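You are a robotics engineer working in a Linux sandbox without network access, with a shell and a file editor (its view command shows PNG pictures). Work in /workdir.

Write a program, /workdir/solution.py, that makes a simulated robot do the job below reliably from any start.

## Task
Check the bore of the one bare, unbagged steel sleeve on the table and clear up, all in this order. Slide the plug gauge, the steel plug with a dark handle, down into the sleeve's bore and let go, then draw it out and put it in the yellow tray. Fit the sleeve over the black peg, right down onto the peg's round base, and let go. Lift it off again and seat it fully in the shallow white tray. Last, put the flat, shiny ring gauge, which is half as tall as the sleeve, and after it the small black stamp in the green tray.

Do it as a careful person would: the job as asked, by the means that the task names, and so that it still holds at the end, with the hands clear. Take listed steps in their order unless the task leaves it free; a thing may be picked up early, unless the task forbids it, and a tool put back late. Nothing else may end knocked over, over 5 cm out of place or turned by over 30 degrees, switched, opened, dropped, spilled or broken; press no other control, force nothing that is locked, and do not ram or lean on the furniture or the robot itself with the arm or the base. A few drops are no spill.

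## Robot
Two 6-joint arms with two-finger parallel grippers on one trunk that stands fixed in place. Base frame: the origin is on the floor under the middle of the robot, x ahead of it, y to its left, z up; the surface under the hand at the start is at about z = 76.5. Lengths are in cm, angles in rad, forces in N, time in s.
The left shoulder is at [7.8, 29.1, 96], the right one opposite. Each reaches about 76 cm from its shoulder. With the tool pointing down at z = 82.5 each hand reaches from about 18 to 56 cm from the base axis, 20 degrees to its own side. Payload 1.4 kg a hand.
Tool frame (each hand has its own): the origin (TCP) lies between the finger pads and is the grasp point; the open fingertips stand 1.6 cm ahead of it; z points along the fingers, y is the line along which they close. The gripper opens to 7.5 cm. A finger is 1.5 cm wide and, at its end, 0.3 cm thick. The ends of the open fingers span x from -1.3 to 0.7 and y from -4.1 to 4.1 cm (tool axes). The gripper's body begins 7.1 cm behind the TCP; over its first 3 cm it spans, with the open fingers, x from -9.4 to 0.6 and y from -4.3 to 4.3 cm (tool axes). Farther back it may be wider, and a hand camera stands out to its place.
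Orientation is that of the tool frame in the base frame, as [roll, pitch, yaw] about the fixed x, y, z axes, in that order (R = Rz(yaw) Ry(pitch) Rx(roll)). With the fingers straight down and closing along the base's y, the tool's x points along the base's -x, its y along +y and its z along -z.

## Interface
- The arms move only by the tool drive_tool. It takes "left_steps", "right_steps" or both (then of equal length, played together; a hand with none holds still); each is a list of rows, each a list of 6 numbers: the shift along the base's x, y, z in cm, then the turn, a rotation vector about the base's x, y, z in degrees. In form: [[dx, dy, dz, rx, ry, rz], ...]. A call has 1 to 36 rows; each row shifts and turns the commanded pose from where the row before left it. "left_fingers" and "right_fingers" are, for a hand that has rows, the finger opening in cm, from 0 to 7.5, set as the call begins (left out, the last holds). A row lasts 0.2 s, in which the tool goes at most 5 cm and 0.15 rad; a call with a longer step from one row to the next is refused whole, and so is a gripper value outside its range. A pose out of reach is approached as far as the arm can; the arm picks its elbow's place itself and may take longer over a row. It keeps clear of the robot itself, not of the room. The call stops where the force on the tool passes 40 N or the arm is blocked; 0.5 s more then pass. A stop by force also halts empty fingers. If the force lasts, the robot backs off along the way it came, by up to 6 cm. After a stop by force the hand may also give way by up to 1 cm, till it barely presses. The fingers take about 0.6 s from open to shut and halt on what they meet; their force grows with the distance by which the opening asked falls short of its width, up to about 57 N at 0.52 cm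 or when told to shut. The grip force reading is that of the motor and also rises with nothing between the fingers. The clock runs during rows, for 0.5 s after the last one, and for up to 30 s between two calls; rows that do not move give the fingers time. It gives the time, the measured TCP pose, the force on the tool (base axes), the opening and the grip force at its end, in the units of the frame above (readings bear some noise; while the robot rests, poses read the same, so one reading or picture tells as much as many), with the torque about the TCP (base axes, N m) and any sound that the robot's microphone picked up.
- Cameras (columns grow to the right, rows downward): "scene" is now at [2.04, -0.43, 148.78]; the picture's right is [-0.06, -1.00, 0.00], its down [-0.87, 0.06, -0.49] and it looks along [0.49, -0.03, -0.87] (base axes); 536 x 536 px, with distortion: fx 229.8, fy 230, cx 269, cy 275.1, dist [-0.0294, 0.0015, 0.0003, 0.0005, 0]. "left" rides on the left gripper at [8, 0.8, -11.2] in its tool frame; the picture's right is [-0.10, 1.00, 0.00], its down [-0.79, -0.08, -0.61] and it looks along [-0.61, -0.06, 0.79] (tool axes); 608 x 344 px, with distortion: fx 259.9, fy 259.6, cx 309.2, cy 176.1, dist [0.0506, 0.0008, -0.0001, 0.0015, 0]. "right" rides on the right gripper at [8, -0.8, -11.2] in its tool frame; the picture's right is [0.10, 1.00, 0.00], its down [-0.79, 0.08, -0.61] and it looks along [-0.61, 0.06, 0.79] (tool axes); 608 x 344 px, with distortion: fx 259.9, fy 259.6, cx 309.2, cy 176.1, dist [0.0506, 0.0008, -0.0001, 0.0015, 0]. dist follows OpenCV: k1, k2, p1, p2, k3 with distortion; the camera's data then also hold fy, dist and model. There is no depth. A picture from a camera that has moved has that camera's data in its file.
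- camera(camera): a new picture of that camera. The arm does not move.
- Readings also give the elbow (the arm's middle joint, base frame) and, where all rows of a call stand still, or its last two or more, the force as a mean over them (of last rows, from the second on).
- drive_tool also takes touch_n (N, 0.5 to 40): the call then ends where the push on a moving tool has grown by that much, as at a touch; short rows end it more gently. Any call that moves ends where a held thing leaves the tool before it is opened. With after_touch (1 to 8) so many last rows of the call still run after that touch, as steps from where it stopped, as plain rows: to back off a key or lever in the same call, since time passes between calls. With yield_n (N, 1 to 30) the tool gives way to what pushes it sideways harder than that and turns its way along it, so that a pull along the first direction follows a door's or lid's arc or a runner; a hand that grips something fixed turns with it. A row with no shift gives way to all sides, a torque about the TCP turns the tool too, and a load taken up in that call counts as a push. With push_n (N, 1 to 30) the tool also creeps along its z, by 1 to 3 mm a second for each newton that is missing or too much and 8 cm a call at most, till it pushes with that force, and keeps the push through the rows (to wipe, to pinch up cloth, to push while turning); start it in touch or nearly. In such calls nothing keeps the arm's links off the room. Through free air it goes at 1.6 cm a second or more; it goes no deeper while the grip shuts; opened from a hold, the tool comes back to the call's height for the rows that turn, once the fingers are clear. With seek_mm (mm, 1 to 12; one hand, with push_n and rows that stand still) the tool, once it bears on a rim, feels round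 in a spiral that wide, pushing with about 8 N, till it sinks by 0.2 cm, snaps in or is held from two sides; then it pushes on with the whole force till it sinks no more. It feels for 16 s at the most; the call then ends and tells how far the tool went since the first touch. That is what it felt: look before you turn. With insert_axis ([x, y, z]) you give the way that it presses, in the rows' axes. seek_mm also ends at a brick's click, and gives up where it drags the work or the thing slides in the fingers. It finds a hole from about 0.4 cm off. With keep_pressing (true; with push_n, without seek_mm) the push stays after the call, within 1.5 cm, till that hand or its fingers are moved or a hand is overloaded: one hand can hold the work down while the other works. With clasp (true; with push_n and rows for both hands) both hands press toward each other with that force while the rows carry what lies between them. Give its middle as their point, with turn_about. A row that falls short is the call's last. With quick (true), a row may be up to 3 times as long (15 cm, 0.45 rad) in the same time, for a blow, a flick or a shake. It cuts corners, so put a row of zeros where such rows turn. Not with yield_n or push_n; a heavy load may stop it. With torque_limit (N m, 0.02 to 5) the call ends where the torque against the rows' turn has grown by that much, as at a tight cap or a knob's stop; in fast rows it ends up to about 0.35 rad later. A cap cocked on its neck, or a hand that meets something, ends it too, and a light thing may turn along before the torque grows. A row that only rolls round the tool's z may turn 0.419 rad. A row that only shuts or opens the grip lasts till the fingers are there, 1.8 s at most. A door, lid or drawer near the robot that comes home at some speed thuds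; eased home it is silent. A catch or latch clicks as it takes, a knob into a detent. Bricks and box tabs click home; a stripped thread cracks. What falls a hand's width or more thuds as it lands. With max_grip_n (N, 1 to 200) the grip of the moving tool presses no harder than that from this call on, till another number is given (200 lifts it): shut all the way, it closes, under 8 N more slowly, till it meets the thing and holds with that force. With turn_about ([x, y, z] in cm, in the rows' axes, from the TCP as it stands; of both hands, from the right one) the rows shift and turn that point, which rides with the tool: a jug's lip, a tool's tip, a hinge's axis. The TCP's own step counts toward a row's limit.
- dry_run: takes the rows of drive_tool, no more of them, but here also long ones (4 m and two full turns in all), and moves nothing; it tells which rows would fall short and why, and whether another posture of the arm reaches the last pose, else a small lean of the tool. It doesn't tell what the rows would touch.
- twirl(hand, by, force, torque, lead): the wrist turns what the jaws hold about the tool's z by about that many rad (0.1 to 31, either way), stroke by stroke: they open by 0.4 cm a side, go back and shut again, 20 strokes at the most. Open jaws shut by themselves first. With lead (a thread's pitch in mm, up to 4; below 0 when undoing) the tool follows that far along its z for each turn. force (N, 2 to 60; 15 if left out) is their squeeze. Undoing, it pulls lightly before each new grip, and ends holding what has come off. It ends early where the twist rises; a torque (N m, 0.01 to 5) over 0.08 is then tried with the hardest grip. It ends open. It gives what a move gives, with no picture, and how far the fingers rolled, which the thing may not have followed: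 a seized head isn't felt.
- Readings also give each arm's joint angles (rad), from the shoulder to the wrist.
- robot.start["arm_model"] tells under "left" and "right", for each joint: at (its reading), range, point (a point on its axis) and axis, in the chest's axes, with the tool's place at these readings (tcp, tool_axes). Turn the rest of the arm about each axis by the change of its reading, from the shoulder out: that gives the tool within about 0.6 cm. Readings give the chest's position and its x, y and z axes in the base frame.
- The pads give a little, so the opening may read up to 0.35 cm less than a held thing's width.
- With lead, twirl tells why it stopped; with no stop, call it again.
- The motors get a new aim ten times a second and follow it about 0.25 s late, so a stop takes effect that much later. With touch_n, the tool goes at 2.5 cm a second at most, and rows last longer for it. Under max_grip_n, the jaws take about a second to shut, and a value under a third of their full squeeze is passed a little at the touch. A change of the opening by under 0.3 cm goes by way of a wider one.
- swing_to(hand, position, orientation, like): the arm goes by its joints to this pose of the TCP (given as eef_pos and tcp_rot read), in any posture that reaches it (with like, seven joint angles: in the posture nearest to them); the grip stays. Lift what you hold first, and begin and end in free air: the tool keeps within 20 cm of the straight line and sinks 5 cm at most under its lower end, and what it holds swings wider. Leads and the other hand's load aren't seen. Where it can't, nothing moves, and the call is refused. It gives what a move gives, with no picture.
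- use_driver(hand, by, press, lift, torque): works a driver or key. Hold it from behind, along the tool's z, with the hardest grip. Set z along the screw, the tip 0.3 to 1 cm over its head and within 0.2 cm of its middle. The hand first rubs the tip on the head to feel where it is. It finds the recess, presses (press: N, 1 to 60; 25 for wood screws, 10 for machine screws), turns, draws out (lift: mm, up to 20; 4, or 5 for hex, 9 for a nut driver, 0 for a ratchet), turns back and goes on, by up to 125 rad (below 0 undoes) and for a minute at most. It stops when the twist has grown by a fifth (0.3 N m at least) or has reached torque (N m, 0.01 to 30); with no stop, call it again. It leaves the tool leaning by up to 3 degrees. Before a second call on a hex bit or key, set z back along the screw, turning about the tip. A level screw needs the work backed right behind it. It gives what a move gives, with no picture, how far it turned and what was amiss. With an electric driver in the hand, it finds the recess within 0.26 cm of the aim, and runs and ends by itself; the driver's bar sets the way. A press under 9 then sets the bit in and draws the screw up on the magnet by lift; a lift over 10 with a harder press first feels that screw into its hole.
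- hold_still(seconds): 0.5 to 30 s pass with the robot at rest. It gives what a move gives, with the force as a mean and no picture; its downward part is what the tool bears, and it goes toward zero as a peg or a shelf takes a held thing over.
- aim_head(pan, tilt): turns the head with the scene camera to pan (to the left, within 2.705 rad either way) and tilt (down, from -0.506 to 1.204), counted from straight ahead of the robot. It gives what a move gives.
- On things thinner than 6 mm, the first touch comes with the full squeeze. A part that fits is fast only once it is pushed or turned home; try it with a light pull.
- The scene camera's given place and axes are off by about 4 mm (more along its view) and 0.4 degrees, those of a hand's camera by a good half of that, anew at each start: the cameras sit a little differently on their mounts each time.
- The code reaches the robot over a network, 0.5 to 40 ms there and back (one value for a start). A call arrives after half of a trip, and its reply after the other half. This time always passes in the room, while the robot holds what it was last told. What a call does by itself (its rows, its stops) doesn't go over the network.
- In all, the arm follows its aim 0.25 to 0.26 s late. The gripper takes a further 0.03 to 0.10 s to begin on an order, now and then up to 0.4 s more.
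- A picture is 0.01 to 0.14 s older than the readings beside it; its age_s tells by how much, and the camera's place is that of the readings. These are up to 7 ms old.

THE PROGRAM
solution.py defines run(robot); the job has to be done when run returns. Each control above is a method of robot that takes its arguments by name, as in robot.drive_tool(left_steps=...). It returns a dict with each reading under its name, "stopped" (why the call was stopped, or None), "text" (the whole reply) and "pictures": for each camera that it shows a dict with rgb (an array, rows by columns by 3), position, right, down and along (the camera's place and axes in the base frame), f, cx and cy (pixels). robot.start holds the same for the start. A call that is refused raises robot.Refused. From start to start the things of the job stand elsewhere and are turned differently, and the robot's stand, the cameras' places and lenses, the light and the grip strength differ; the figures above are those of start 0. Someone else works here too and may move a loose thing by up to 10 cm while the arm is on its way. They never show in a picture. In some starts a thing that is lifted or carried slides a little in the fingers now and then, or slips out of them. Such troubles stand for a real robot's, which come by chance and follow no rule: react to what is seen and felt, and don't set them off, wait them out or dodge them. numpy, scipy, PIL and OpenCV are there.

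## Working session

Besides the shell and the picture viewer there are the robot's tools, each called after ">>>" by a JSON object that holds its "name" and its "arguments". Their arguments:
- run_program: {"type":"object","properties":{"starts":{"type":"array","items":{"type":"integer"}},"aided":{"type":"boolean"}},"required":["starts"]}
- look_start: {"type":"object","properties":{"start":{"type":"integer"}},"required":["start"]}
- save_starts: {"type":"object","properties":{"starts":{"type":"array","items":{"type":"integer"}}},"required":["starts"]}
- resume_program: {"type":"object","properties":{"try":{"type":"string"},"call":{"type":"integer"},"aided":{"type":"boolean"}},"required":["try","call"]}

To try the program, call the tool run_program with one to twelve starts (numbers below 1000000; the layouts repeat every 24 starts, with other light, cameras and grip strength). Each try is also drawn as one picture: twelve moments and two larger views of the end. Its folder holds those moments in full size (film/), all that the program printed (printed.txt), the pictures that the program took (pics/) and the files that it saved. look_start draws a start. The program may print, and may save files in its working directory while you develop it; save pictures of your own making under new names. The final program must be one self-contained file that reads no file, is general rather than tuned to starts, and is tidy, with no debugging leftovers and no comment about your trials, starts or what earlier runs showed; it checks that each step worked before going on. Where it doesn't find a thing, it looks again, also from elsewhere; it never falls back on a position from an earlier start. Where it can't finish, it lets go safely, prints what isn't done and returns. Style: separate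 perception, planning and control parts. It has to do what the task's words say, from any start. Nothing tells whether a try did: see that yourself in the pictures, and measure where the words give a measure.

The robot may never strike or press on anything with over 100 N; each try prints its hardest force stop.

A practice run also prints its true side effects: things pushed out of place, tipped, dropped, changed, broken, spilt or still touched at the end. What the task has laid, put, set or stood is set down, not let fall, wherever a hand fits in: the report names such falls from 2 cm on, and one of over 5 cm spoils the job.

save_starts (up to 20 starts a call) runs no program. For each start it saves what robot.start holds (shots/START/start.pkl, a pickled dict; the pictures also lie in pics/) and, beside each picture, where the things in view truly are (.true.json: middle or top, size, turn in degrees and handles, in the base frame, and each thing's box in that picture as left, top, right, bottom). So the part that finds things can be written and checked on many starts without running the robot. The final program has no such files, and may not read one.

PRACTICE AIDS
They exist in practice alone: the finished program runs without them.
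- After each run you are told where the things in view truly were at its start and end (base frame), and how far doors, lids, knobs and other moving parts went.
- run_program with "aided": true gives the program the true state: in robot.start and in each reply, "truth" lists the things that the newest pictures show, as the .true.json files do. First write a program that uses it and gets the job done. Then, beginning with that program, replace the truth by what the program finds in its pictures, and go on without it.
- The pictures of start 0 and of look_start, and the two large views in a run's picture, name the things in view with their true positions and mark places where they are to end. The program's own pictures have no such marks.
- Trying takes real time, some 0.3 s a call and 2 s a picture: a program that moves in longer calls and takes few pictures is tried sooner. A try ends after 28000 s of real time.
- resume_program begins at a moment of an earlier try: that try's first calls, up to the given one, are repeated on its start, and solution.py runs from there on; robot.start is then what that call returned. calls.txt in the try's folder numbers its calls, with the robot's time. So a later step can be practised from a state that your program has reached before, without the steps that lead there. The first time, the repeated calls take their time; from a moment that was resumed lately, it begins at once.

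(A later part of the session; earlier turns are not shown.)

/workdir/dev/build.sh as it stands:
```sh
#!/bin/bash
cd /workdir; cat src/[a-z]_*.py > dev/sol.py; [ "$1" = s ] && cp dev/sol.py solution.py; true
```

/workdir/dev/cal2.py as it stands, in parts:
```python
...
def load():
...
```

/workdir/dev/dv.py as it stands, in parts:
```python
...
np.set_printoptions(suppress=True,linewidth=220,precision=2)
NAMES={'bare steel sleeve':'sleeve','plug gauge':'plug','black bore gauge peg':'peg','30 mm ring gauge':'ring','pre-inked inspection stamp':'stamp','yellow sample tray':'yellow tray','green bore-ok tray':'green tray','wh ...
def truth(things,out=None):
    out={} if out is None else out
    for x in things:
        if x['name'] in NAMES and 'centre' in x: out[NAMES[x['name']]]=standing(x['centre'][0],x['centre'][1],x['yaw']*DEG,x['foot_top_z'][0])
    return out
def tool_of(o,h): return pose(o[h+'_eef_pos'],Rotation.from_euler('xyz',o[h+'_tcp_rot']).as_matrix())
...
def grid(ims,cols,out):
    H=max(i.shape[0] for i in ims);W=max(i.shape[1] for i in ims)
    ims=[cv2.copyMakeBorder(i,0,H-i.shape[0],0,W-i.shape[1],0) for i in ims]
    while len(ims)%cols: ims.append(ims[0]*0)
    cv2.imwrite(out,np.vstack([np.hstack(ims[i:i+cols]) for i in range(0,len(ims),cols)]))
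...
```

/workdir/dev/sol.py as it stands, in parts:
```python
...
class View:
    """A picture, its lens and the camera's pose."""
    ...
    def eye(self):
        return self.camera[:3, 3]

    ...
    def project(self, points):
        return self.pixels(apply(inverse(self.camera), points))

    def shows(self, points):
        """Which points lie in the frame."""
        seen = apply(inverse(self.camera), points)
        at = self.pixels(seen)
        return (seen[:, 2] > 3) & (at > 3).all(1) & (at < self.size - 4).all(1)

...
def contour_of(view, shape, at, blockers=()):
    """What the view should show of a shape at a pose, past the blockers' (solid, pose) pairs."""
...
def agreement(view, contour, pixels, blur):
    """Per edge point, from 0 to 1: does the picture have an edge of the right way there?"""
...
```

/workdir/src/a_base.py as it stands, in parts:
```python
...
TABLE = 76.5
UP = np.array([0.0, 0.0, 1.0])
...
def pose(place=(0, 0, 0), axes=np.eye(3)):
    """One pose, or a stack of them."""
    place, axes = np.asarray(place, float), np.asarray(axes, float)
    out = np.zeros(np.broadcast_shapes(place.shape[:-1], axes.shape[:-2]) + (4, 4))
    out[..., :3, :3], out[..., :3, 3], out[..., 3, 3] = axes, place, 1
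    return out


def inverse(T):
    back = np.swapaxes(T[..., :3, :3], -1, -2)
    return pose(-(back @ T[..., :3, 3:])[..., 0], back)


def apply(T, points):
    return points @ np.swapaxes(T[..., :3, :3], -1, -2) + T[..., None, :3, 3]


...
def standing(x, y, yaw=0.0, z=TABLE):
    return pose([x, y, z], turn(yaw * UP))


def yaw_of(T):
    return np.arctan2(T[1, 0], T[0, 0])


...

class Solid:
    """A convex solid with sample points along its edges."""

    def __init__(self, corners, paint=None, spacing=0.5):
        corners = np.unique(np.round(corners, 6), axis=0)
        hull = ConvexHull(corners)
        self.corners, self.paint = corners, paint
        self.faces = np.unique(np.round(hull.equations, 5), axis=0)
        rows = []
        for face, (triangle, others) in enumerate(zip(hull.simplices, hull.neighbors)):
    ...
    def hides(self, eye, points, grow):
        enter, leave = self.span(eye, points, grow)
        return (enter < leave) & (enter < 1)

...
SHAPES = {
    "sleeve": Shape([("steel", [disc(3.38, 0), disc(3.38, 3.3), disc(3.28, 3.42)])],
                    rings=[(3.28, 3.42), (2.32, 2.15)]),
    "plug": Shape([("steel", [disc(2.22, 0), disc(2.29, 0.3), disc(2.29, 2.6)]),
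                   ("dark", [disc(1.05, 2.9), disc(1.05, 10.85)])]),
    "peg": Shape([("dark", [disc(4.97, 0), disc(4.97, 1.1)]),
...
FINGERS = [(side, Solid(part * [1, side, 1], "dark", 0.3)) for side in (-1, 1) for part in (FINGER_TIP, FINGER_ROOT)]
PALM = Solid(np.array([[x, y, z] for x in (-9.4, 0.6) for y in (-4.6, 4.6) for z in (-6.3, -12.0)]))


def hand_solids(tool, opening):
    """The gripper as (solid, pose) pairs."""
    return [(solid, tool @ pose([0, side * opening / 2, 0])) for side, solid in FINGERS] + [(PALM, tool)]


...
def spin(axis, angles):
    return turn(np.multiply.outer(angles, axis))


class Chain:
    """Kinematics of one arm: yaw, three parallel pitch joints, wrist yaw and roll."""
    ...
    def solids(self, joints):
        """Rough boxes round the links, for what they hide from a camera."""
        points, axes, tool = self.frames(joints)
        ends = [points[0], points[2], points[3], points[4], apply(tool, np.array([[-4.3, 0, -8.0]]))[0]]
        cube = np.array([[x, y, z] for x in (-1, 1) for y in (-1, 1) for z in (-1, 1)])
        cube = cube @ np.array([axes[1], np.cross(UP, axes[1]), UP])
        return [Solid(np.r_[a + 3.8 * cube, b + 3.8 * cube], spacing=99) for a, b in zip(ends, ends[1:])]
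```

```bash
cd /workdir; cat solution.py; cat dev/cal3.py dev/cal4.py; cat dev/t1.py; python3 - <<'E'
import pickle,json
s=pickle.load(open('shots/0/start.pkl','rb'))
print(s.keys()); print(s['arm_model']); print(s['text'][:3000])
print(json.dumps(json.load(open('shots/0/pics/000_scene.true.json')))[:6000])
E
```

```text
import sys;sys.path.insert(0,'/workdir/dev')
from xl import *
import kin0
def run(robot):
    x=X(robot);rng=np.random.default_rng(1)
    K={h:kin0.Kin(robot.start['arm_model'][h],np.array(robot.start['chest position'])) for h in('left','right')}
    def ok(h,p,R,m=0.1):
        q,sl=K[h].ik(np.array([p],float),np.array([R]));L=K[h].lim
        return sl[0]>1.5 and np.minimum(q-L[:,0],L[:,1]-q).min()>m
    def go(h,p,R,**k):
        x.go(h,p,R,quiet=True,**k);x.log[-1][1]['cmd']=(h,)+x.cmd[h]
        if 'reach' in x.last['text']: print(x.last['text'].split('\n')[1]);x.cmd[h]=x.pose(h)
    def park(h):
        s=1 if h=='left' else -1
        p,R=x.cmd[h];go(h,[p[0],p[1],100],tool_R(np.degrees(np.arctan2(p[1]-30*s,p[0]-6)),15));go(h,[28,30*s,102],tool_R(0,15));go(h,[16,52*s,103],tool_R(65*s,15))
    park('left');park('right')
    x.call('camera',camera='scene')
    for h,s,names in(('right',-1,['bare','plug','peg','white','yellow']),('left',1,['ring','stamp','green bore','bare'])):
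        go(h,[28,30*s,102],tool_R(0,15))
        for op in (7.5,5.5,3.5,1.5,0,7.5):
            go(h,*x.cmd[h],still=4,**{h+'_fingers':op});x.call('camera','fing',camera=h)
        for n in names:
            c=np.array(x.truth(n)['centre']);az=np.degrees(np.arctan2(c[1]-30*s,c[0]-6))
            for i in range(4):
                for _ in range(500):
                    p=c+np.r_[rng.uniform(-2,6),rng.uniform(-4,4),0];p[2]=rng.uniform(91,98);R=tool_R(az+rng.uniform(-40,40),rng.uniform(0,25))
                    if ok(h,p,R):break
                    c[0]-=.03
                go(h,p,R,still=2);x.call('camera',n,camera=h)
        p,R=np.array([36,14*s,95.]),tool_R(-28*s,15);go(h,p,R)
        for d in np.eye(3):
            for st in [.2]*5+[-.2]*8+[.2]*3:
                p=p+d*st;go(h,p,R,tag='fr',still=0)
        park(h)
    x.save()
from dv import *
import cal1,cal2
for n in SHAPES: SHAPES[n]=cal2.mk(n,cal2.P)
V=cal2.load()
T,S=shots('003_start0');ex=[]
for i,(t,c,p,o) in enumerate(S):
    if c=='right' and t in('sl','pl'):
        v=View(p);tool=tool_of(o,c);tl,mount=cal1.coarse(v,T,tool,7.5);tl,st=cal1.refine(v,T,tl,mount,7.5,T);V.append([v,T,tl,mount,7.5,i]);ex.append((v,st))
ims=[]
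for v,st,n in [ex[2]+('sleeve',),ex[3]+('sleeve',),ex[3]+('plug',)]:
    im=draw(v,[(st[n][0],T[n])],4);u=(v.project(apply(T[n],np.array([[0,0,2.]])))[0]*4).astype(int);im=cv2.copyMakeBorder(im,280,280,280,280,0)[u[1]:u[1]+560,u[0]:u[0]+560];ims.append(im[::-1,::-1])
for n,rs,zs,half in(('sleeve',np.arange(1.9,3.9,.02),np.arange(-.4,4,.02),'far'),('sleeve',np.arange(1.9,3.9,.02),np.arange(-.4,4,.02),'near'),('plug',np.arange(.8,2.8,.02),np.arange(-.4,4,.02),'near')):
    E=np.zeros((len(zs),len(rs)));N=0
    for v,T,tl,mount,op,_ in V:
        e=apply(inverse(T[n]),v.eye[None])[0]
        if np.linalg.norm(e)>32: continue
        a=np.arctan2(e[1],e[0])+(np.pi if half=='far' else 0)+np.linspace(-1.7,1.7,24);o=np.c_[np.cos(a),np.sin(a),0*a]
        W=apply(T[n],o*3+2*UP);ok=v.shows(W)
        for s,pl in hand_solids(tl,op): b=inverse(pl);ok&=~s.hides(apply(b,v.eye[None])[0],apply(b,W),.5)
        if ok.sum()<10: continue
        o=o[ok];X=rs[None,:,None,None]*o+zs[:,None,None,None]*UP;u=v.project(apply(T[n],X.reshape(-1,3)));u2=v.project(apply(T[n],(X+.02*np.cross(UP,o)).reshape(-1,3)));t=unit(u2-u)
        g=sample(v.slope('steel',.5),u);x=np.abs(g[:,0]*t[:,1]-g[:,1]*t[:,0]);E+=(x/(x+30)).reshape(len(zs),len(rs),-1).sum(2);N+=len(o)
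    E/=N;im=cv2.applyColorMap(cv2.resize(((E-E.min())/np.ptp(E)*255).astype(np.uint8)[::-1],None,fx=3,fy=3),cv2.COLORMAP_TURBO)
    for r in np.arange(1,4,.5): x=int((r-rs[0])/.02*3);cv2.line(im,(x,0),(x,999),(255,255,255),1);cv2.putText(im,str(r),(x,12),0,.4,(255,255,255))
    for z in np.arange(0,4,.5): y=im.shape[0]-int((z-zs[0])/.02*3);cv2.line(im,(0,y),(999,y),(255,255,255),1);cv2.putText(im,str(z),(0,y),0,.4,(255,255,255))
    ims.append(im)
grid(ims,3,'view/a.png')
from dv import *
import kin0,cal1
poses=pickle.load(open('dev/poses.pkl','rb'))
def frames(K,q):
    R=np.eye(3);t=np.zeros(3);P=[];A=[]
    for p,a,d in zip(K.P,K.A,q-K.q0):
        P.append(R@p+t);A.append(R@a);Q=turn(a*d);t=t+R@(p-Q@p);R=R@Q
    return np.array(P),np.array(A)
for run in('004_start0','004_start4','004_start13'):
    T,S=shots(run);st=S[0][3]
    for h in('right','left'):
        K=kin0.Kin(st['arm_model'][h],np.array(st['chest position']));Y=[];F=[];I=[]
        for i,(t,c,p,o) in enumerate(S):
            if c==h and (run,i) in poses:
                v=View(p);tool=tool_of(o,c);mount=inverse(tool)@v.camera;v.camera=poses[run,i]@mount
                tl,ss=cal1.refine(v,T,poses[run,i],mount,7.5,T,(2,2));poses[run,i]=tl
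                if len(ss)<3: continue
                q=np.array(o[h+'_joint angles'])[[0,1,3,4,5,6]];P,A=frames(K,q);tcp=tool[:3,3];R=tool[:3,:3]
                J=np.c_[np.cross(A,tcp-P),A].T;B=np.zeros((6,6));B[:3,:3]=R;B[3:,3:]=R
                W=tcp-4.3*R[:,0]-12*R[:,2];ms=[((P[1]+P[2])/2,1.2,1),(P[2],.4,1),((P[2]+P[3])/2,.8,2),(P[3],.4,2),(P[4],.4,3),(W,.9,5)]
                tau=np.array([sum(m*np.cross(x-P[j],-UP)@A[j] for x,m,k in ms if k>=j) for j in range(6)])/50
                Y.append(twist_between(tool,tl));F.append((J,B,J*tau,np.eye(6)));I.append(i)
        Y=np.array(Y);w=np.r_[1,1,1,1/DEG/3,1/DEG/3,1/DEG/3]
        print(run,h,len(Y))
        for name,sel in(('world const',[3]),('tool const',[1]),('joint',[0]),('joint+tool',[0,1]),('joint+tool+flex',[0,1,2]),('all',[0,1,2,3])):
            X=np.array([np.concatenate([f[k] for k in sel],1) for f in F]);sg=np.concatenate([[np.full(6,.03),np.r_[.4,.4,.4,.03,.03,.03],np.full(6,.02),np.r_[.4,.4,.4,.01,.01,.01]][k] for k in sel])
            A=(X*w[:,None]).reshape(-1,X.shape[2]);x=np.linalg.solve(A.T@A+np.diag((.1/sg)**2),A.T@(Y*w).ravel());r=Y-X@x
            print('  %-16s'%name,r[:,:3].std(0),r[:,3:].std(0)/DEG,(x[:6]/DEG,x[6:9],x[9:12]/DEG,x[12:18]/DEG) if name=='joint+tool+flex' else '')
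pickle.dump(poses,open('dev/poses.pkl','wb'))
from dv import *
ims=[]
for s in (1,8,7):
    d=pickle.load(open(f'shots/{s}/start.pkl','rb'));v=View(d['pictures']['scene'])
    im=draw(v,[],2.0)
    def hull(so,T=np.eye(4),col=(0,0,255)):
        u=(v.project(apply(T,so.corners))*2+.5).astype(np.int32);cv2.polylines(im,[cv2.convexHull(u)],True,col,1)
    for h in('left','right'):
        K=Chain(d['arm_model'][h],pose(d['chest position']));q=np.array(d[h+'_joint angles'])[K.moving]
        assert np.abs(K.solve(tool_of(d,h)[None])[0]-q).max()<.01
        for so in K.solids(q): hull(so)
        for so,T in hand_solids(tool_of(d,h),7.5): hull(so,T,(0,255,0))
        cam=View(d['pictures'][h]).camera
        hull(Solid(np.array([[x,y,z] for x in(-2.1,2.1) for y in(-2.1,2.1) for z in(-2.3,0)])),cam,(255,255,0))
    hull(Solid(np.array([[x,y,z] for x in(-9,13) for y in(-40,40) for z in(88,89.3)])),col=(255,0,255))
    ims.append(im[280 if s!=8 else 100:1072][:800,100:950])
grid(ims[:2],2,'view/a.png')
dict_keys(['stopped', 'text', 'clock', 'left_eef_pos', 'left_tcp_rot', 'left_ft_force', 'left_wrist_torque', 'left_opening', 'left_gripper_force', 'left_joint angles', 'left_elbow', 'right_eef_pos', 'right_tcp_rot', 'right_ft_force', 'right_wrist_torque', 'right_opening', 'right_gripper_force', 'right_joint angles', 'right_elbow', 'chest position', 'chest axes', 'head pan, tilt', 'pictures', 'arm_model'])
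{'left': {'at': [0.48189, 0.18169, 0.0, 1.42611, 1.52873, 1.57778, 0.48014], 'range': [[-2.58309, 3.01942], [-1.53589, 2.05949], [0.0, 0.0], [0.03491, 3.05433], [-1.53589, 1.53589], [0.03491, 3.10669], [-2.05949, 2.05949]], 'point': [[6.0, 30.0, -4.09], [7.77, 29.07, 0.0], [7.77, 29.07, 0.0], [12.0, 26.86, 25.97], [33.89, 15.41, 31.06], [37.42, 13.56, 23.68], [33.95, 15.41, 20.13]], 'axis': [[0.0, 0.0, -1.0], [0.4635, 0.8861, 0.0], [0.0, 0.0, 0.0], [0.4635, 0.8861, 0.0], [0.4635, 0.8861, 0.0], [0.8861, -0.4635, 0.0051], [-0.0078, -0.0039, 1.0]], 'slides': [False, False, False, False, False, False, False], 'tcp': [29.65, 15.47, 6.99], 'tool_axes': [[-1.0, 0.0018, -0.0078], [0.0018, 1.0, 0.0039], [0.0078, 0.0039, -1.0]]}, 'right': {'at': [-0.54437, 0.07976, 0.0, 1.53938, 1.51634, 1.58162, -0.54489], 'range': [[-2.58309, 3.01942], [-1.53589, 2.05949], [0.0, 0.0], [0.03491, 3.05433], [-1.53589, 1.53589], [0.03491, 3.10669], [-2.05949, 2.05949]], 'point': [[6.0, -30.0, -4.09], [7.71, -31.03, 0.0], [7.71, -31.03, 0.0], [9.51, -32.12, 26.32], [30.7, -44.94, 31.12], [34.11, -47.02, 23.75], [30.73, -45.01, 20.19]], 'axis': [[0.0, 0.0, 1.0], [0.5178, 0.8555, 0.0], [0.0, 0.0, 0.0], [0.5178, 0.8555, 0.0], [0.5178, 0.8555, 0.0], [-0.8555, 0.5178, -0.0061], [-0.0004, -0.0125, -0.9999]], 'slides': [False, False, False, False, False, False, False], 'tcp': [26.33, -45.18, 7.1], 'tool_axes': [[-1.0, -0.0006, 0.0004], [-0.0006, 0.9999, -0.0125], [-0.0004, -0.0125, -0.9999]]}}
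clock: 0.0
left_eef_pos: [29.65, 15.46, 102.99]
left_tcp_rot: [3.138, 0.007, 3.14]
left_ft_force: [-1.0, -0.3, 0.8]
left_wrist_torque: [0.03, -0.03, 0.01]
left_opening: 7.51
left_gripper_force: 0.0
left_joint angles: [0.482, 0.182, 0.0, 1.426, 1.529, 1.578, 0.48]
left_elbow: [12.01, 26.89, 121.99]
right_eef_pos: [26.32, -45.18, 103.09]
right_tcp_rot: [-3.129, 0.0, 3.141]
right_ft_force: [0.5, 0.5, 0.1]
right_wrist_torque: [0.0, -0.01, -0.01]
right_opening: 7.51
right_gripper_force: 0.1
right_joint angles: [-0.545, 0.08, 0.0, 1.539, 1.517, 1.581, -0.545]
right_elbow: [9.5, -32.12, 122.33]
chest position: [0.0, -0.0, 96.02]
chest axes: [[1.0, 0.0, 0.0], [0.0, 1.0, 0.0], [0.0, 0.0, 1.0]]
head pan, tilt: [-0.065, 1.058]
{"time_s": 0.0, "things": [{"name": "plug gauge", "centre": [36.2, -22.4, 82.0], "size": [4.6, 4.6, 11.0], "yaw": 127.0, "tilt": 0, "foot_top_z": [76.5, 87.5], "box": [319, 270, 336, 294]}, {"name": "sleeve's bore", "top": [28.7, -12.0, 76.5], "size": [4.6, 4.6], "yaw": 18.0}, {"name": "yellow sample tray", "top": [50.2, -27.7, 76.7], "size": [17.0, 10.0], "yaw": 79.0}, {"name": "bare steel sleeve", "centre": [28.7, -12.0, 78.2], "size": [6.8, 6.8, 3.5], "yaw": 18.0, "tilt": 0, "foot_top_z": [76.5, 80.0], "box": [289, 297, 310, 320]}, {"name": "base of the gauge peg", "top": [46.0, -8.0, 77.6], "size": [8.0, 8.0], "yaw": 90.0}, {"name": "white to-measure tray", "top": [57.0, -6.5, 76.8], "size": [16.6, 8.6], "yaw": 90.0}, {"name": "30 mm ring gauge", "centre": [35.5, 33.3, 77.4], "size": [6.2, 6.2, 1.8], "yaw": 36.0, "tilt": 0, "foot_top_z": [76.5, 78.3], "box": [153, 290, 173, 308]}, {"name": "green bore-ok tray", "top": [49.0, 22.0, 76.7], "size": [17.0, 10.0], "yaw": 90.0}, {"name": "pre-inked inspection stamp", "centre": [37.9, 13.8, 79.9], "size": [5.8,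 2.8, 6.8], "yaw": 27.0, "tilt": 0, "foot_top_z": [76.5, 83.3], "box": [212, 274, 229, 298]}, {"name": "green bore-ok tray", "centre": [49.0, 22.0, 78.2], "size": [19.0, 12.0, 3.5], "yaw": 90.0, "tilt": 0, "foot_top_z": [76.5, 80.0], "box": [170, 245, 226, 278]}, {"name": "lid", "centre": [45.0, -72.0, 101.3], "size": [3.3, 3.3, 1.6], "yaw": 90.0, "tilt": 0, "foot_top_z": [100.5, 102.1], "box": [505, 210, 514, 219]}, {"name": "green water bottle", "centre": [45.0, -72.0, 89.1], "size": [7.4, 7.4, 25.3], "yaw": 90.0, "tilt": 0, "foot_top_z": [76.5, 101.8], "box": [445, 217, 509, 267]}, {"name": "black bore gauge peg", "centre": [46.0, -8.0, 79.4], "size": [10.0, 10.0, 5.8], "yaw": 90.0, "tilt": 0, "foot_top_z": [76.5, 82.3], "box": [268, 253, 296, 279]}, {"name": "yellow sample tray", "centre": [50.2, -27.7, 78.2], "size": [19.0, 12.0, 3.5], "yaw": 79.0, "tilt": 0, "foot_top_z": [76.5, 80.0], "box": [308, 234, 361, 269]}, {"name": "white to-measure tray", "centre": [57.0, -6.5, 77.5], "size": [18.0, 10.0, 2.0], "yaw": 90.0, "tilt": 0, "foot_top_z": [76.5, 78.5], "box": [252, 228, 300, 253]}, {"name": "bagged steel sleeve", "centre": [64.0, -42.5, 78.3], "size": [7.0, 7.0, 3.6], "yaw": 53.0, "tilt": 0, "foot_top_z": [76.5, 80.1], "box": [352, 212, 373, 230]}]}
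```

View /workdir/view/004_start0.png

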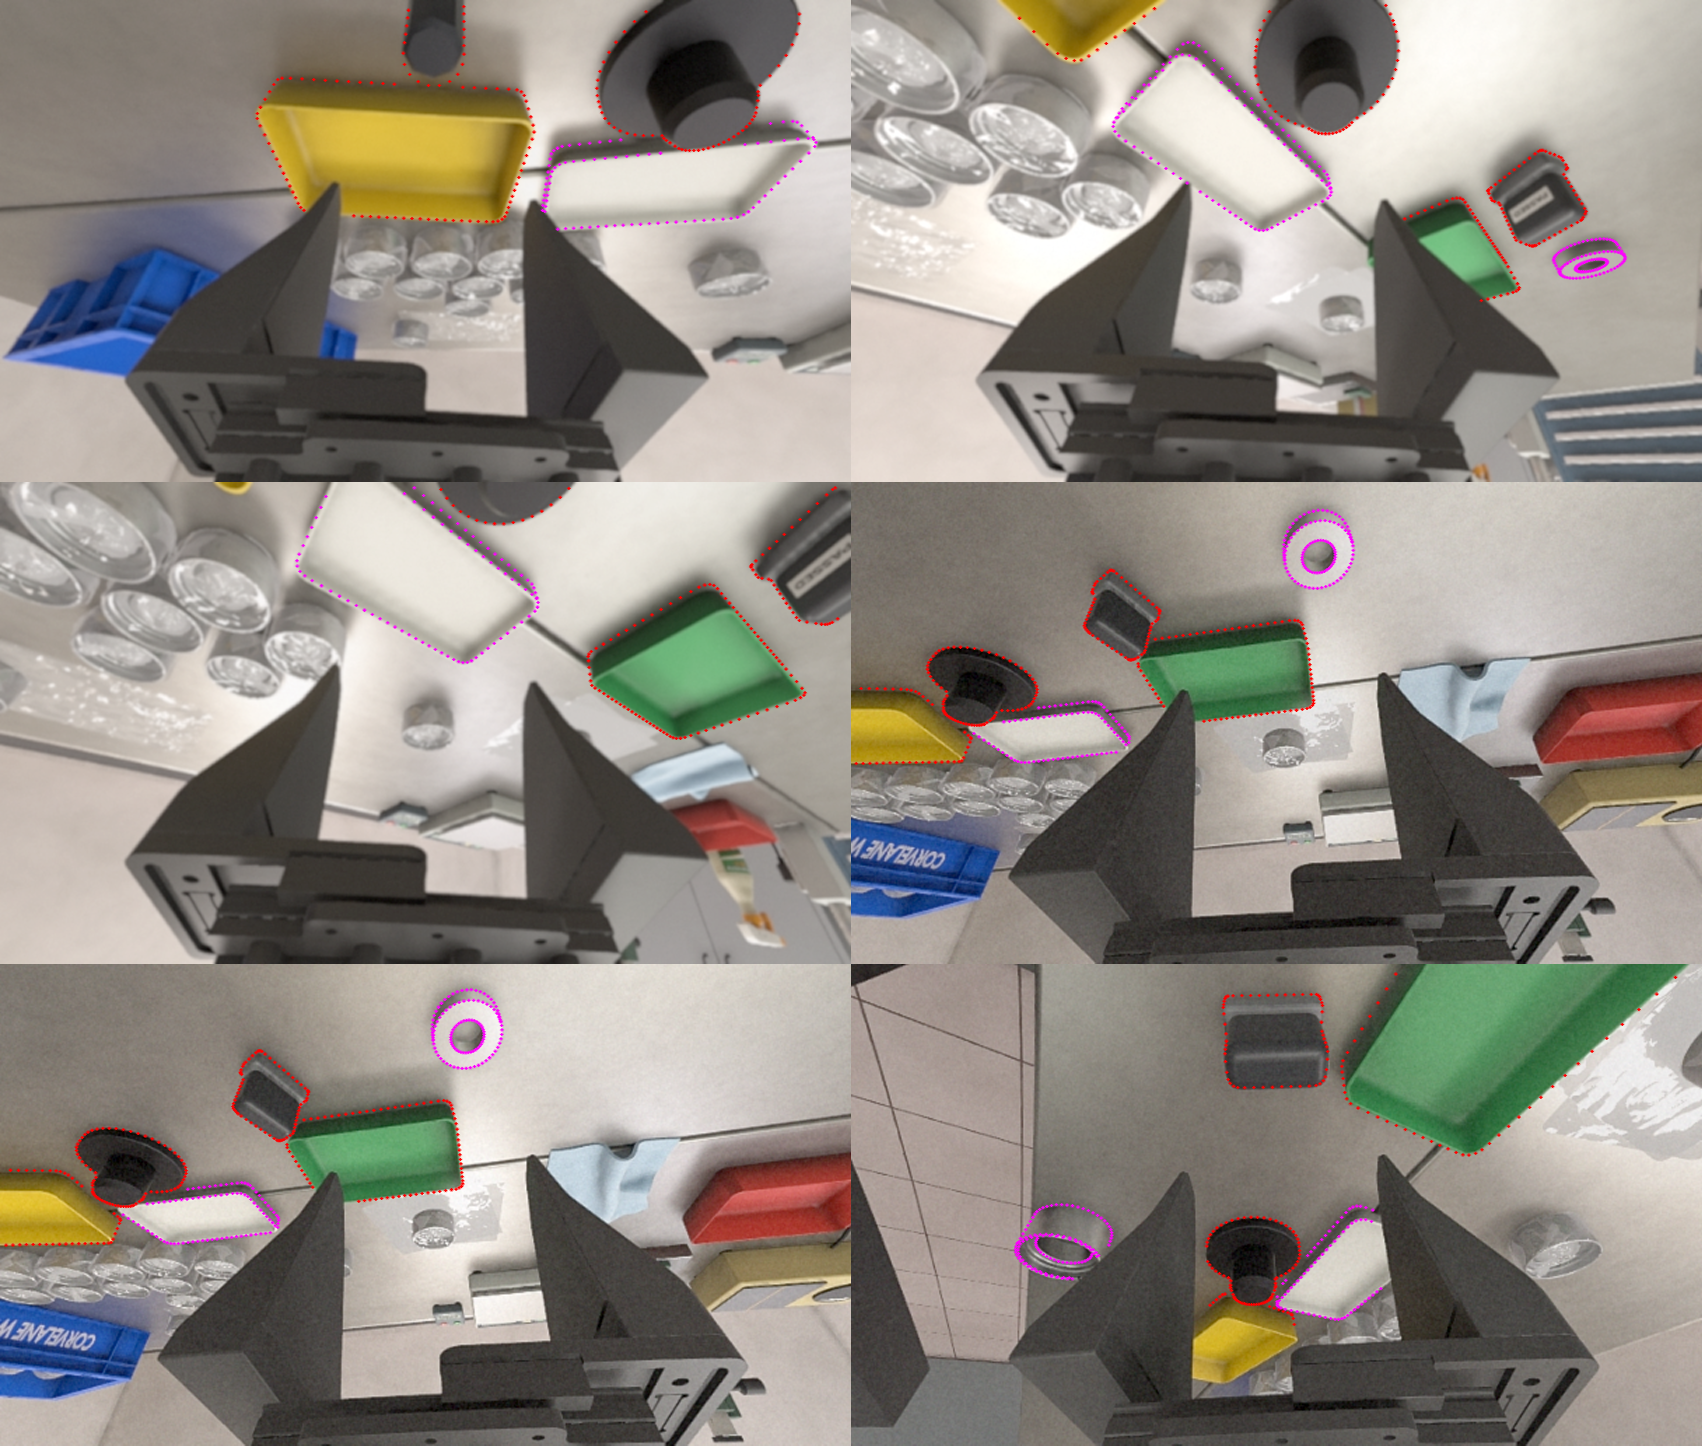

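View /workdir/view/a.png

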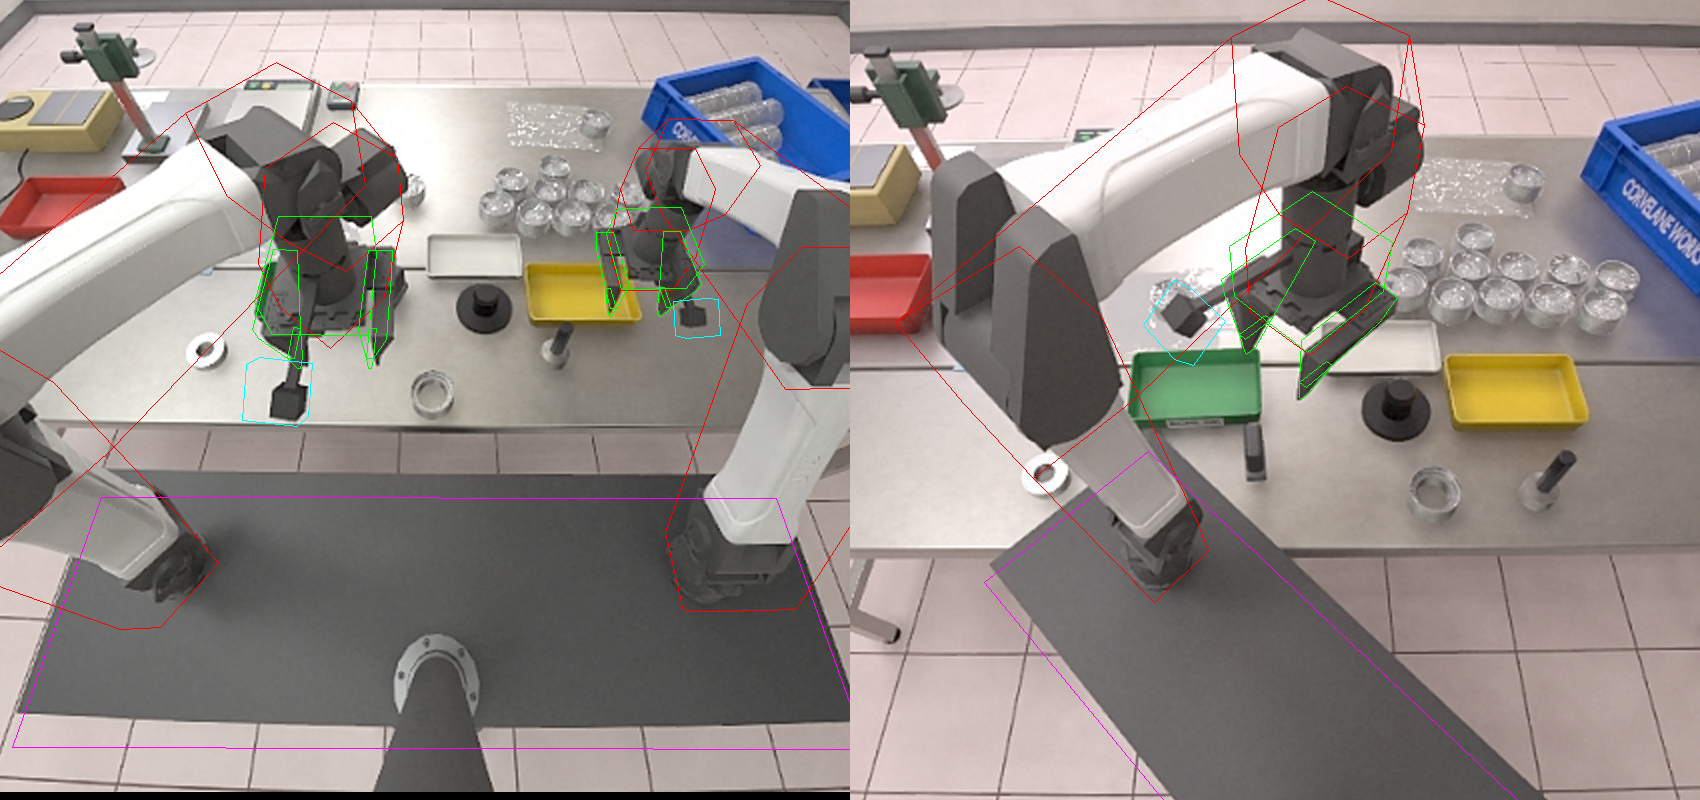

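```bash
cd /workdir; cat > dev/t2.py <<'E'
from dv import *
rows=[]
for s in range(0,60,3):
    d=pickle.load(open(f'shots/{s}/start.pkl','rb'));v=View(d['pictures']['scene']);th=json.load(open(f'shots/{s}/pics/000_scene.true.json'))['things'];T=truth(th)
    bag=[x for x in th if 'bagged' in x['name'] and 'centre' in x]
    if bag: T['bag']=standing(*bag[0]['centre'][:2])
    for n in('sleeve','bag','ring','plug','stamp','peg','white tray'):
        if n in T:
            u=v.project(apply(T[n],np.array([[0,0,4. if n in('plug','stamp') else 1.5]])))[0];w=24 if n!='white tray' else 36
            im=cv2.resize(cv2.getRectSubPix(d['pictures']['scene']['rgb'][:,:,::-1].copy(),(2*w,2*w),tuple(map(float,u))),(130,130),interpolation=cv2.INTER_CUBIC)
        else: im=np.zeros((130,130,3),np.uint8)
        if n=='sleeve': cv2.putText(im,str(s),(2,14),0,.5,(0,0,255))
        rows.append(im)
grid(rows,14,'view/a.png')
E
python3 dev/t2.py
```

```text
(no output)
```

View /workdir/view/a.png

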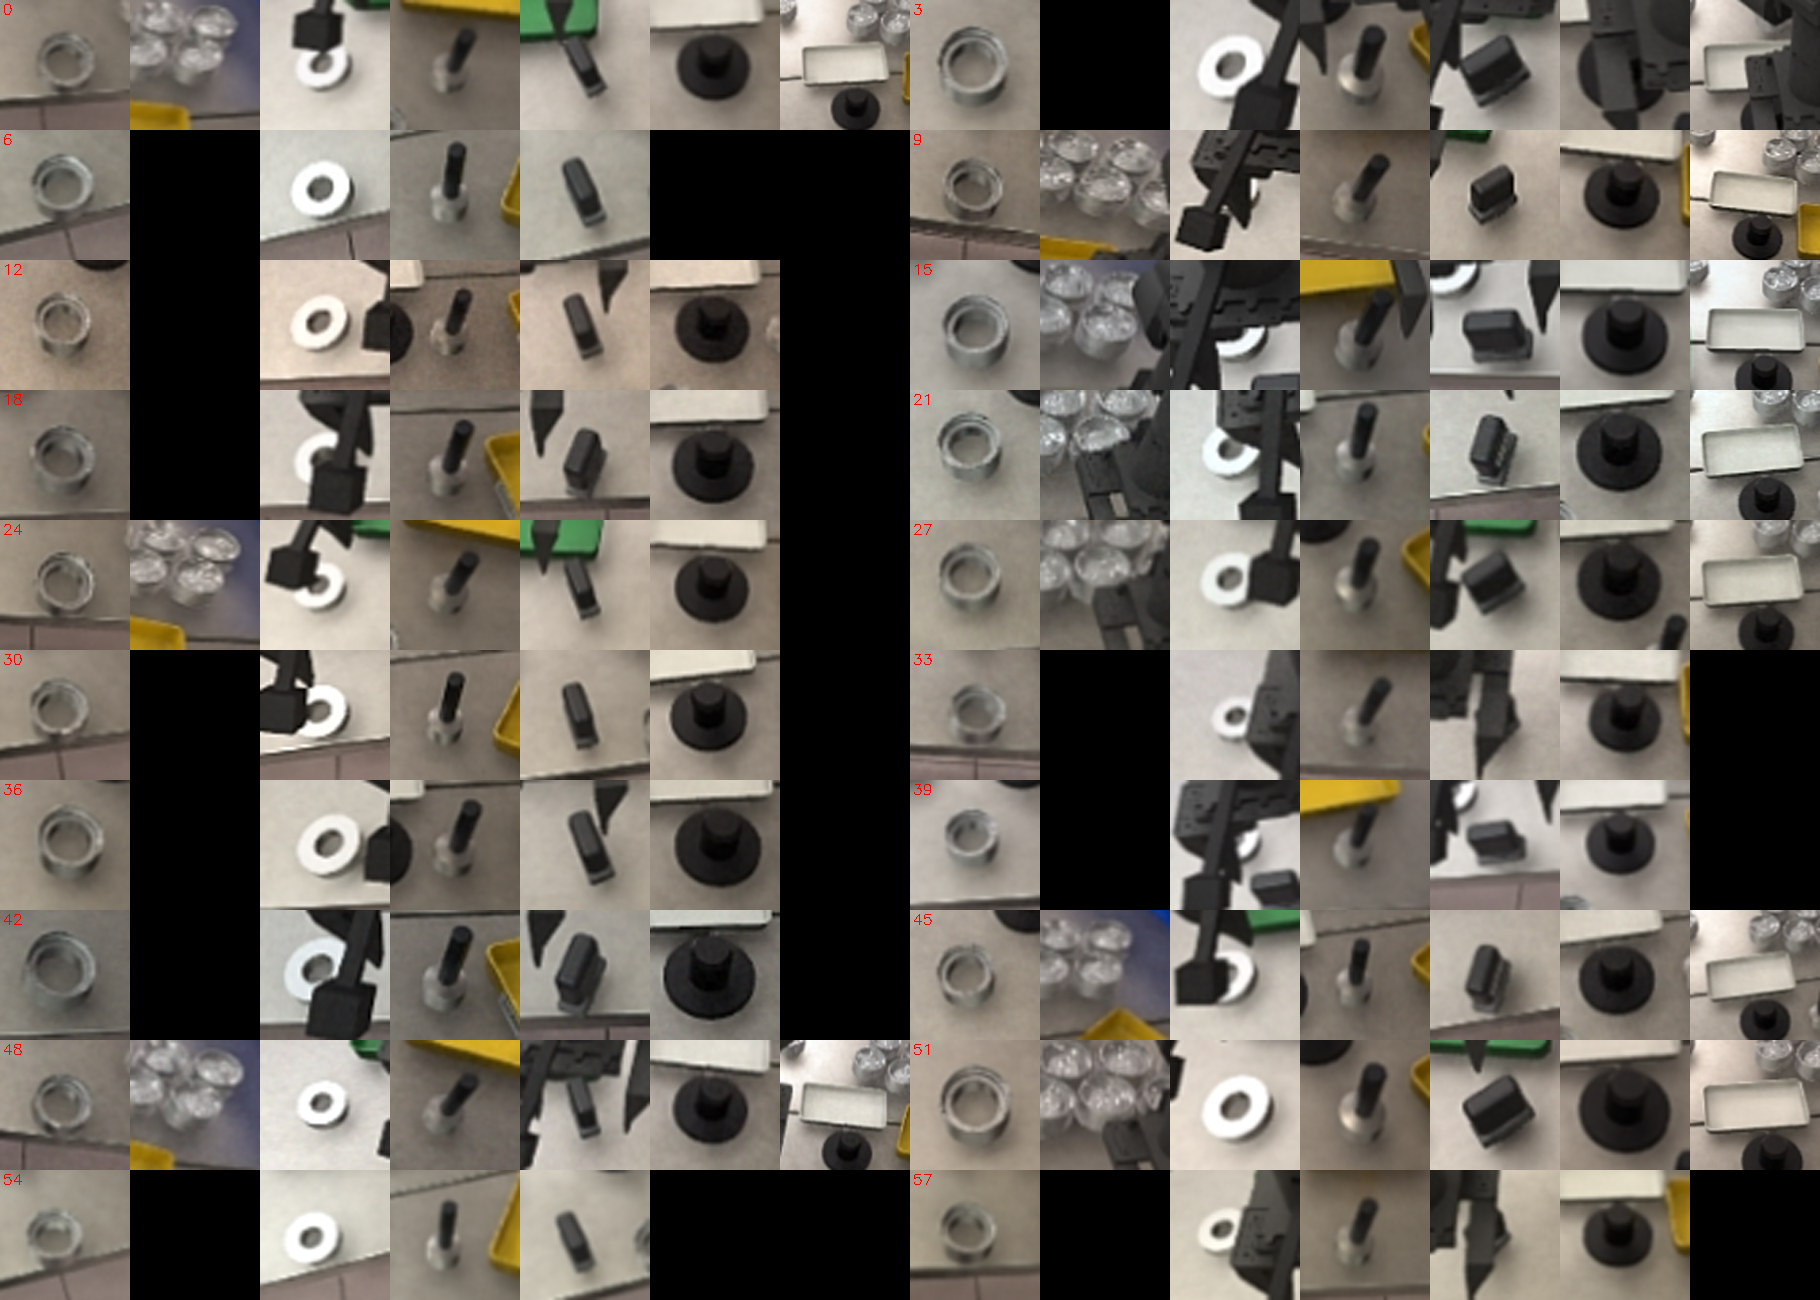

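```bash
cd /workdir; python3 - <<'E'
import re
s=open('src/a_base.py').read()
s=s.replace('''PALM = Solid(np.array([[x, y, z] for x in (-9.4, 0.6) for y in (-4.6, 4.6) for z in (-6.3, -12.0)]))
''','''PALM = Solid(box((-9.4, 0.6), (-5.2, 5.2), (-12.0, -6.3)), spacing=1.0)
LENS = Solid(box((6.0, 10.2), (-2.3, 2.3), (-13.3, -9.3)), spacing=1.0)
PLATE = Solid(box((-7.0, 16.5), (-40.5, 40.5), (86.5, 89.5)), spacing=99)
''')
s=s.replace('''class Solid:
''','''def box(xs, ys, zs):
    return np.array([[x, y, z] for x in xs for y in ys for z in zs], float)


class Solid:
''')
s=s.replace("+ [(PALM, tool)]","+ [(PALM, tool), (LENS, tool)]")
s=s.replace('''        cube = np.array([[x, y, z] for x in (-1, 1) for y in (-1, 1) for z in (-1, 1)])
        cube = cube @ np.array([axes[1], np.cross(UP, axes[1]), UP])
        return [Solid(np.r_[a + 3.8 * cube, b + 3.8 * cube], spacing=99) for a, b in zip(ends, ends[1:])]
''','''        cube = box((-3.6, 3.6), (-3.6, 3.6), (-3.6, 3.6)) @ np.array([axes[1], np.cross(UP, axes[1]), UP])
        return [(Solid(np.r_[a + cube, b + cube], spacing=99), np.eye(4)) for a, b in zip(ends, ends[1:])]
''')
open('src/a_base.py','w').write(s)
E
dev/build.sh; cat > dev/sc1.py <<'E'
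from dv import *
import time
def robot_blockers(d):
    B=[(PLATE,np.eye(4))]
    for h in('left','right'):
        K=Chain(d['arm_model'][h],pose(d['chest position']));q=np.array(d[h+'_joint angles'])[K.moving]
        B+=K.solids(q)+hand_solids(tool_of(d,h),7.5)
    return B
def free(view,pts,B,grow=0):
    keep=view.shows(pts)
    for so,T in B:
        b=inverse(T);keep[keep]=~so.hides(apply(b,view.eye[None])[0],apply(b,pts[keep]),grow)
    return keep
def scan(v,shape,spots,step,blur):
    yaws=[0] if shape.round else np.arange(0,np.pi,min(step/shape.half[0]*1.5,.4))
    out=[];tile=np.floor(spots/10).astype(int)
    for t in np.unique(tile,axis=0):
        S=spots[(tile==t).all(1)];m=S.mean(0)
        for yaw in yaws:
            at=standing(*m,yaw);c=contour_of(v,shape,at)
            if len(c)<10: continue
            W=apply(at,c.points)[None]+np.c_[S-m,np.zeros(len(S))][:,None]
            out.append(np.c_[S,np.full(len(S),yaw),agreement(v,c,v.project(W),blur).mean(1)])
    out=np.concatenate(out);out=out[np.argsort(-out[:,3])];best=[]
    while len(out) and len(best)<6:
        best.append(out[0]);out=out[np.linalg.norm(out[:,:2]-out[0,:2],axis=1)>3]
    return best
def polish(v,shape,x,B):
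    rng=np.random.default_rng(0);x=x[:3]
    for s,blur in((.4,1.),(.2,.7),(.08,.7)):
        c=contour_of(v,shape,standing(*x),B)
        if len(c)<10: return np.r_[x,0,0]
        X=x+rng.normal(size=(120,3))*[s,s,0 if shape.round else s/shape.half[0]*1.5]
        T=pose(np.c_[X[:,:2],np.full(120,TABLE)],spin(UP,X[:,2]));sc=agreement(v,c,v.project(apply(T,c.points)),blur).mean(1);x=X[np.argsort(-sc)[:5]].mean(0)
    return np.r_[x,sc.max(),c.share]
if __name__=='__main__':
  R={}
  for s in range(int(sys.argv[1]),int(sys.argv[2])):
    d=pickle.load(open(f'shots/{s}/start.pkl','rb'));v=View(d['pictures']['scene']);T=truth(json.load(open(f'shots/{s}/pics/000_scene.true.json'))['things']);B=robot_blockers(d);t0=time.time()
    for n,shape in SHAPES.items():
        step=1. if shape.floor else .5
        G=np.mgrid[-5:80:step,-70:70:step].reshape(2,-1).T;G=G[np.hypot(G[:,0]-6,np.abs(G[:,1])-30)<70]
        G=G[free(v,np.c_[G,np.full(len(G),TABLE+1)],B[:1])]
        C=[polish(v,shape,x,B) for x in scan(v,shape,G,step,1.5 if shape.floor else .8)]
        R[s,n]=(C,T.get(n),polish(v,shape,np.r_[T[n][:2,3],yaw_of(T[n])],B) if n in T else None)
    print(s,time.time()-t0,flush=True)
  pickle.dump(R,open(f'dev/sc1_{sys.argv[1]}.pkl','wb'))
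E
export OMP_NUM_THREADS=1 OPENBLAS_NUM_THREADS=1; (python3 dev/sc1.py 0 12 | tail -1 & python3 dev/sc1.py 12 24 | tail -1; wait)
cat > dev/sc2.py <<'E'
from dv import *
import glob
R={}
for f in glob.glob('dev/sc1_*.pkl'): R.update(pickle.load(open(f,'rb')))
for n in SHAPES:
    print(n);L=[]
    for s in sorted({k[0] for k in R}):
        C,T,tr=R[s,n]
        if T is None: continue
        F=[c for c in C if np.linalg.norm(c[:2]-T[:2,3])>2.5 and c[4]>.7];f=max(F,key=lambda c:c[3]) if F else np.zeros(5)
        L.append('%d:%.2f(%.1f)/%.2f%s'%(s,tr[3],tr[4],f[3],'' if any(np.linalg.norm(c[:2]-T[:2,3])<2 for c in C) else '!'))
    print('  ',' '.join(L))
E
python3 dev/sc2.py
```

```text
11 9.460957527160645
23 9.599367380142212
sleeve
   0:0.40(1.0)/0.41 1:0.58(1.0)/0.42 2:0.42(1.0)/0.54 3:0.53(1.0)/0.35 4:0.58(1.0)/0.47 5:0.54(1.0)/0.53 6:0.53(1.0)/0.58 7:0.51(0.6)/0.00 8:0.44(1.0)/0.43 9:0.47(1.0)/0.40 10:0.43(1.0)/0.36 11:0.43(1.0)/0.39 12:0.42(1.0)/0.41 13:0.44(1.0)/0.43 14:0.48(1.0)/0.41 15:0.54(1.0)/0.40 16:0.47(1.0)/0.00 17:0.50(1.0)/0.41 18:0.42(1.0)/0.44 19:0.44(1.0)/0.45 20:0.49(1.0)/0.34 21:0.49(1.0)/0.43 22:0.41(1.0)/0.45 23:0.57(1.0)/0.43
plug
   0:0.37(1.0)/0.36 1:0.38(1.0)/0.26 2:0.38(1.0)/0.29 3:0.44(0.5)/0.32 4:0.46(1.0)/0.40 5:0.42(1.0)/0.30 6:0.37(1.0)/0.36 7:0.00(0.0)/0.30 8:0.35(1.0)/0.32 9:0.39(1.0)/0.27 10:0.42(0.6)/0.27 11:0.32(1.0)/0.23 12:0.35(1.0)/0.39 13:0.41(1.0)/0.29 14:0.41(1.0)/0.25 15:0.35(0.9)/0.29 16:0.40(0.2)/0.26 17:0.42(1.0)/0.39 18:0.35(1.0)/0.30 19:0.44(1.0)/0.30 20:0.37(0.9)/0.30 21:0.32(1.0)/0.27 22:0.37(1.0)/0.24 23:0.43(1.0)/0.29
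peg
   0:0.66(1.0)/0.21 1:0.69(1.0)/0.21 3:0.00(0.0)/0.23 4:0.45(1.0)/0.27 5:0.58(1.0)/0.21 7:0.71(0.3)/0.36 8:0.62(1.0)/0.19 9:0.51(1.0)/0.25 10:0.51(1.0)/0.26 11:0.51(1.0)/0.20 12:0.65(1.0)/0.21 13:0.63(1.0)/0.18 14:0.61(1.0)/0.18 15:0.56(1.0)/0.21 16:0.54(0.5)/0.00 17:0.58(1.0)/0.20 18:0.58(1.0)/0.20 19:0.68(1.0)/0.21 20:0.63(1.0)/0.24 21:0.62(1.0)/0.20 22:0.59(1.0)/0.20 23:0.63(1.0)/0.19
ring
   0:0.48(0.2)/0.41 1:0.00(0.0)/0.47 2:0.70(1.0)/0.32 3:0.73(0.5)/0.46 4:0.53(0.4)/0.42 5:0.71(1.0)/0.44 6:0.70(1.0)/0.40 7:0.70(0.2)/0.41 8:0.00(0.0)/0.34 9:0.00(0.0)/0.36! 10:0.62(0.3)/0.39 11:0.00(0.0)/0.34! 12:0.73(0.7)/0.41 13:0.00(0.0)/0.45! 14:0.00(0.0)/0.37 15:0.00(0.0)/0.47! 16:0.00(0.0)/0.45 17:0.64(0.4)/0.39 18:0.00(0.0)/0.45 19:0.60(0.2)/0.38 20:0.00(0.0)/0.42! 21:0.00(0.0)/0.41 22:0.44(0.2)/0.35 23:0.74(0.7)/0.42
stamp
   0:0.47(0.9)/0.30 1:0.59(0.4)/0.34! 2:0.61(1.0)/0.33 3:0.58(0.2)/0.28 4:0.56(0.7)/0.32 5:0.63(1.0)/0.31 6:0.62(1.0)/0.33 7:0.00(0.0)/0.00 8:0.53(1.0)/0.36 9:0.59(1.0)/0.33 10:0.63(1.0)/0.32 11:0.58(0.8)/0.30 12:0.61(0.9)/0.33 13:0.44(0.6)/0.33 14:0.57(0.8)/0.27 15:0.64(0.8)/0.29 16:0.54(0.7)/0.33 17:0.50(1.0)/0.33 18:0.53(1.0)/0.26 19:0.60(1.0)/0.36 20:0.56(0.3)/0.28 21:0.63(1.0)/0.31 23:0.63(1.0)/0.00
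yellow tray
   0:0.62(1.0)/0.30 1:0.59(0.8)/0.23 2:0.65(1.0)/0.30 3:0.00(0.0)/0.00 4:0.66(0.6)/0.35 5:0.63(0.9)/0.32 6:0.63(1.0)/0.42 7:0.00(0.0)/0.00 8:0.61(1.0)/0.30 9:0.57(0.7)/0.34 10:0.55(0.6)/0.30 11:0.49(0.7)/0.27 12:0.65(1.0)/0.29 13:0.64(1.0)/0.32 14:0.53(0.7)/0.26 15:0.58(0.7)/0.31 16:0.00(0.0)/0.00 17:0.62(1.0)/0.27 18:0.60(1.0)/0.24 19:0.65(1.0)/0.28 20:0.54(0.6)/0.28 21:0.52(0.4)/0.00 23:0.52(0.4)/0.00
green tray
   0:0.58(0.4)/0.54 2:0.65(1.0)/0.57 3:0.00(0.0)/0.00! 4:0.54(0.3)/0.32 6:0.59(1.0)/0.56 7:0.00(0.0)/0.00! 8:0.66(0.4)/0.53 9:0.56(0.4)/0.27 12:0.00(0.0)/0.54! 13:0.58(0.2)/0.58! 16:0.00(0.0)/0.00 17:0.56(0.7)/0.53 18:0.00(0.0)/0.52! 19:0.00(0.0)/0.58! 20:0.56(0.4)/0.20 22:0.61(0.4)/0.51
white tray
   0:0.66(1.0)/0.52 1:0.66(1.0)/0.54 3:0.60(0.3)/0.00! 5:0.62(1.0)/0.55 7:0.63(0.4)/0.00! 8:0.79(0.6)/0.54 9:0.65(1.0)/0.39 10:0.68(1.0)/0.58 11:0.64(1.0)/0.00 14:0.66(1.0)/0.55 15:0.64(1.0)/0.57 20:0.64(1.0)/0.00 21:0.63(1.0)/0.43 22:0.66(1.0)/0.49 23:0.67(1.0)/0.49
```

```bash
cd /workdir; cat > dev/sc3.py <<'E'
from dv import *
import glob
R={}
for f in glob.glob('dev/sc1_*.pkl'): R.update(pickle.load(open(f,'rb')))
ims=[]
for n in ('sleeve','plug'):
  for s in range(24):
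    C,T,tr=R[s,n];d=pickle.load(open(f'shots/{s}/start.pkl','rb'));v=View(d['pictures']['scene'])
    F=sorted([c for c in C if np.linalg.norm(c[:2]-T[:2,3])>2.5 and c[4]>.7],key=lambda c:-c[3])[:2]
    for c in F:
        u=v.project(np.array([[c[0],c[1],TABLE+(2 if n=='sleeve' else 5)]]))[0]
        im=cv2.resize(cv2.getRectSubPix(d['pictures']['scene']['rgb'][:,:,::-1].copy(),(44,44),tuple(map(float,u))),(120,120),interpolation=cv2.INTER_CUBIC);cv2.putText(im,'%s%d %.2f'%(n[0],s,c[3]),(2,12),0,.4,(0,0,255));ims.append(im)
grid(ims,14,'view/a.png')
E
python3 dev/sc3.py
```

```text
(no output)
```

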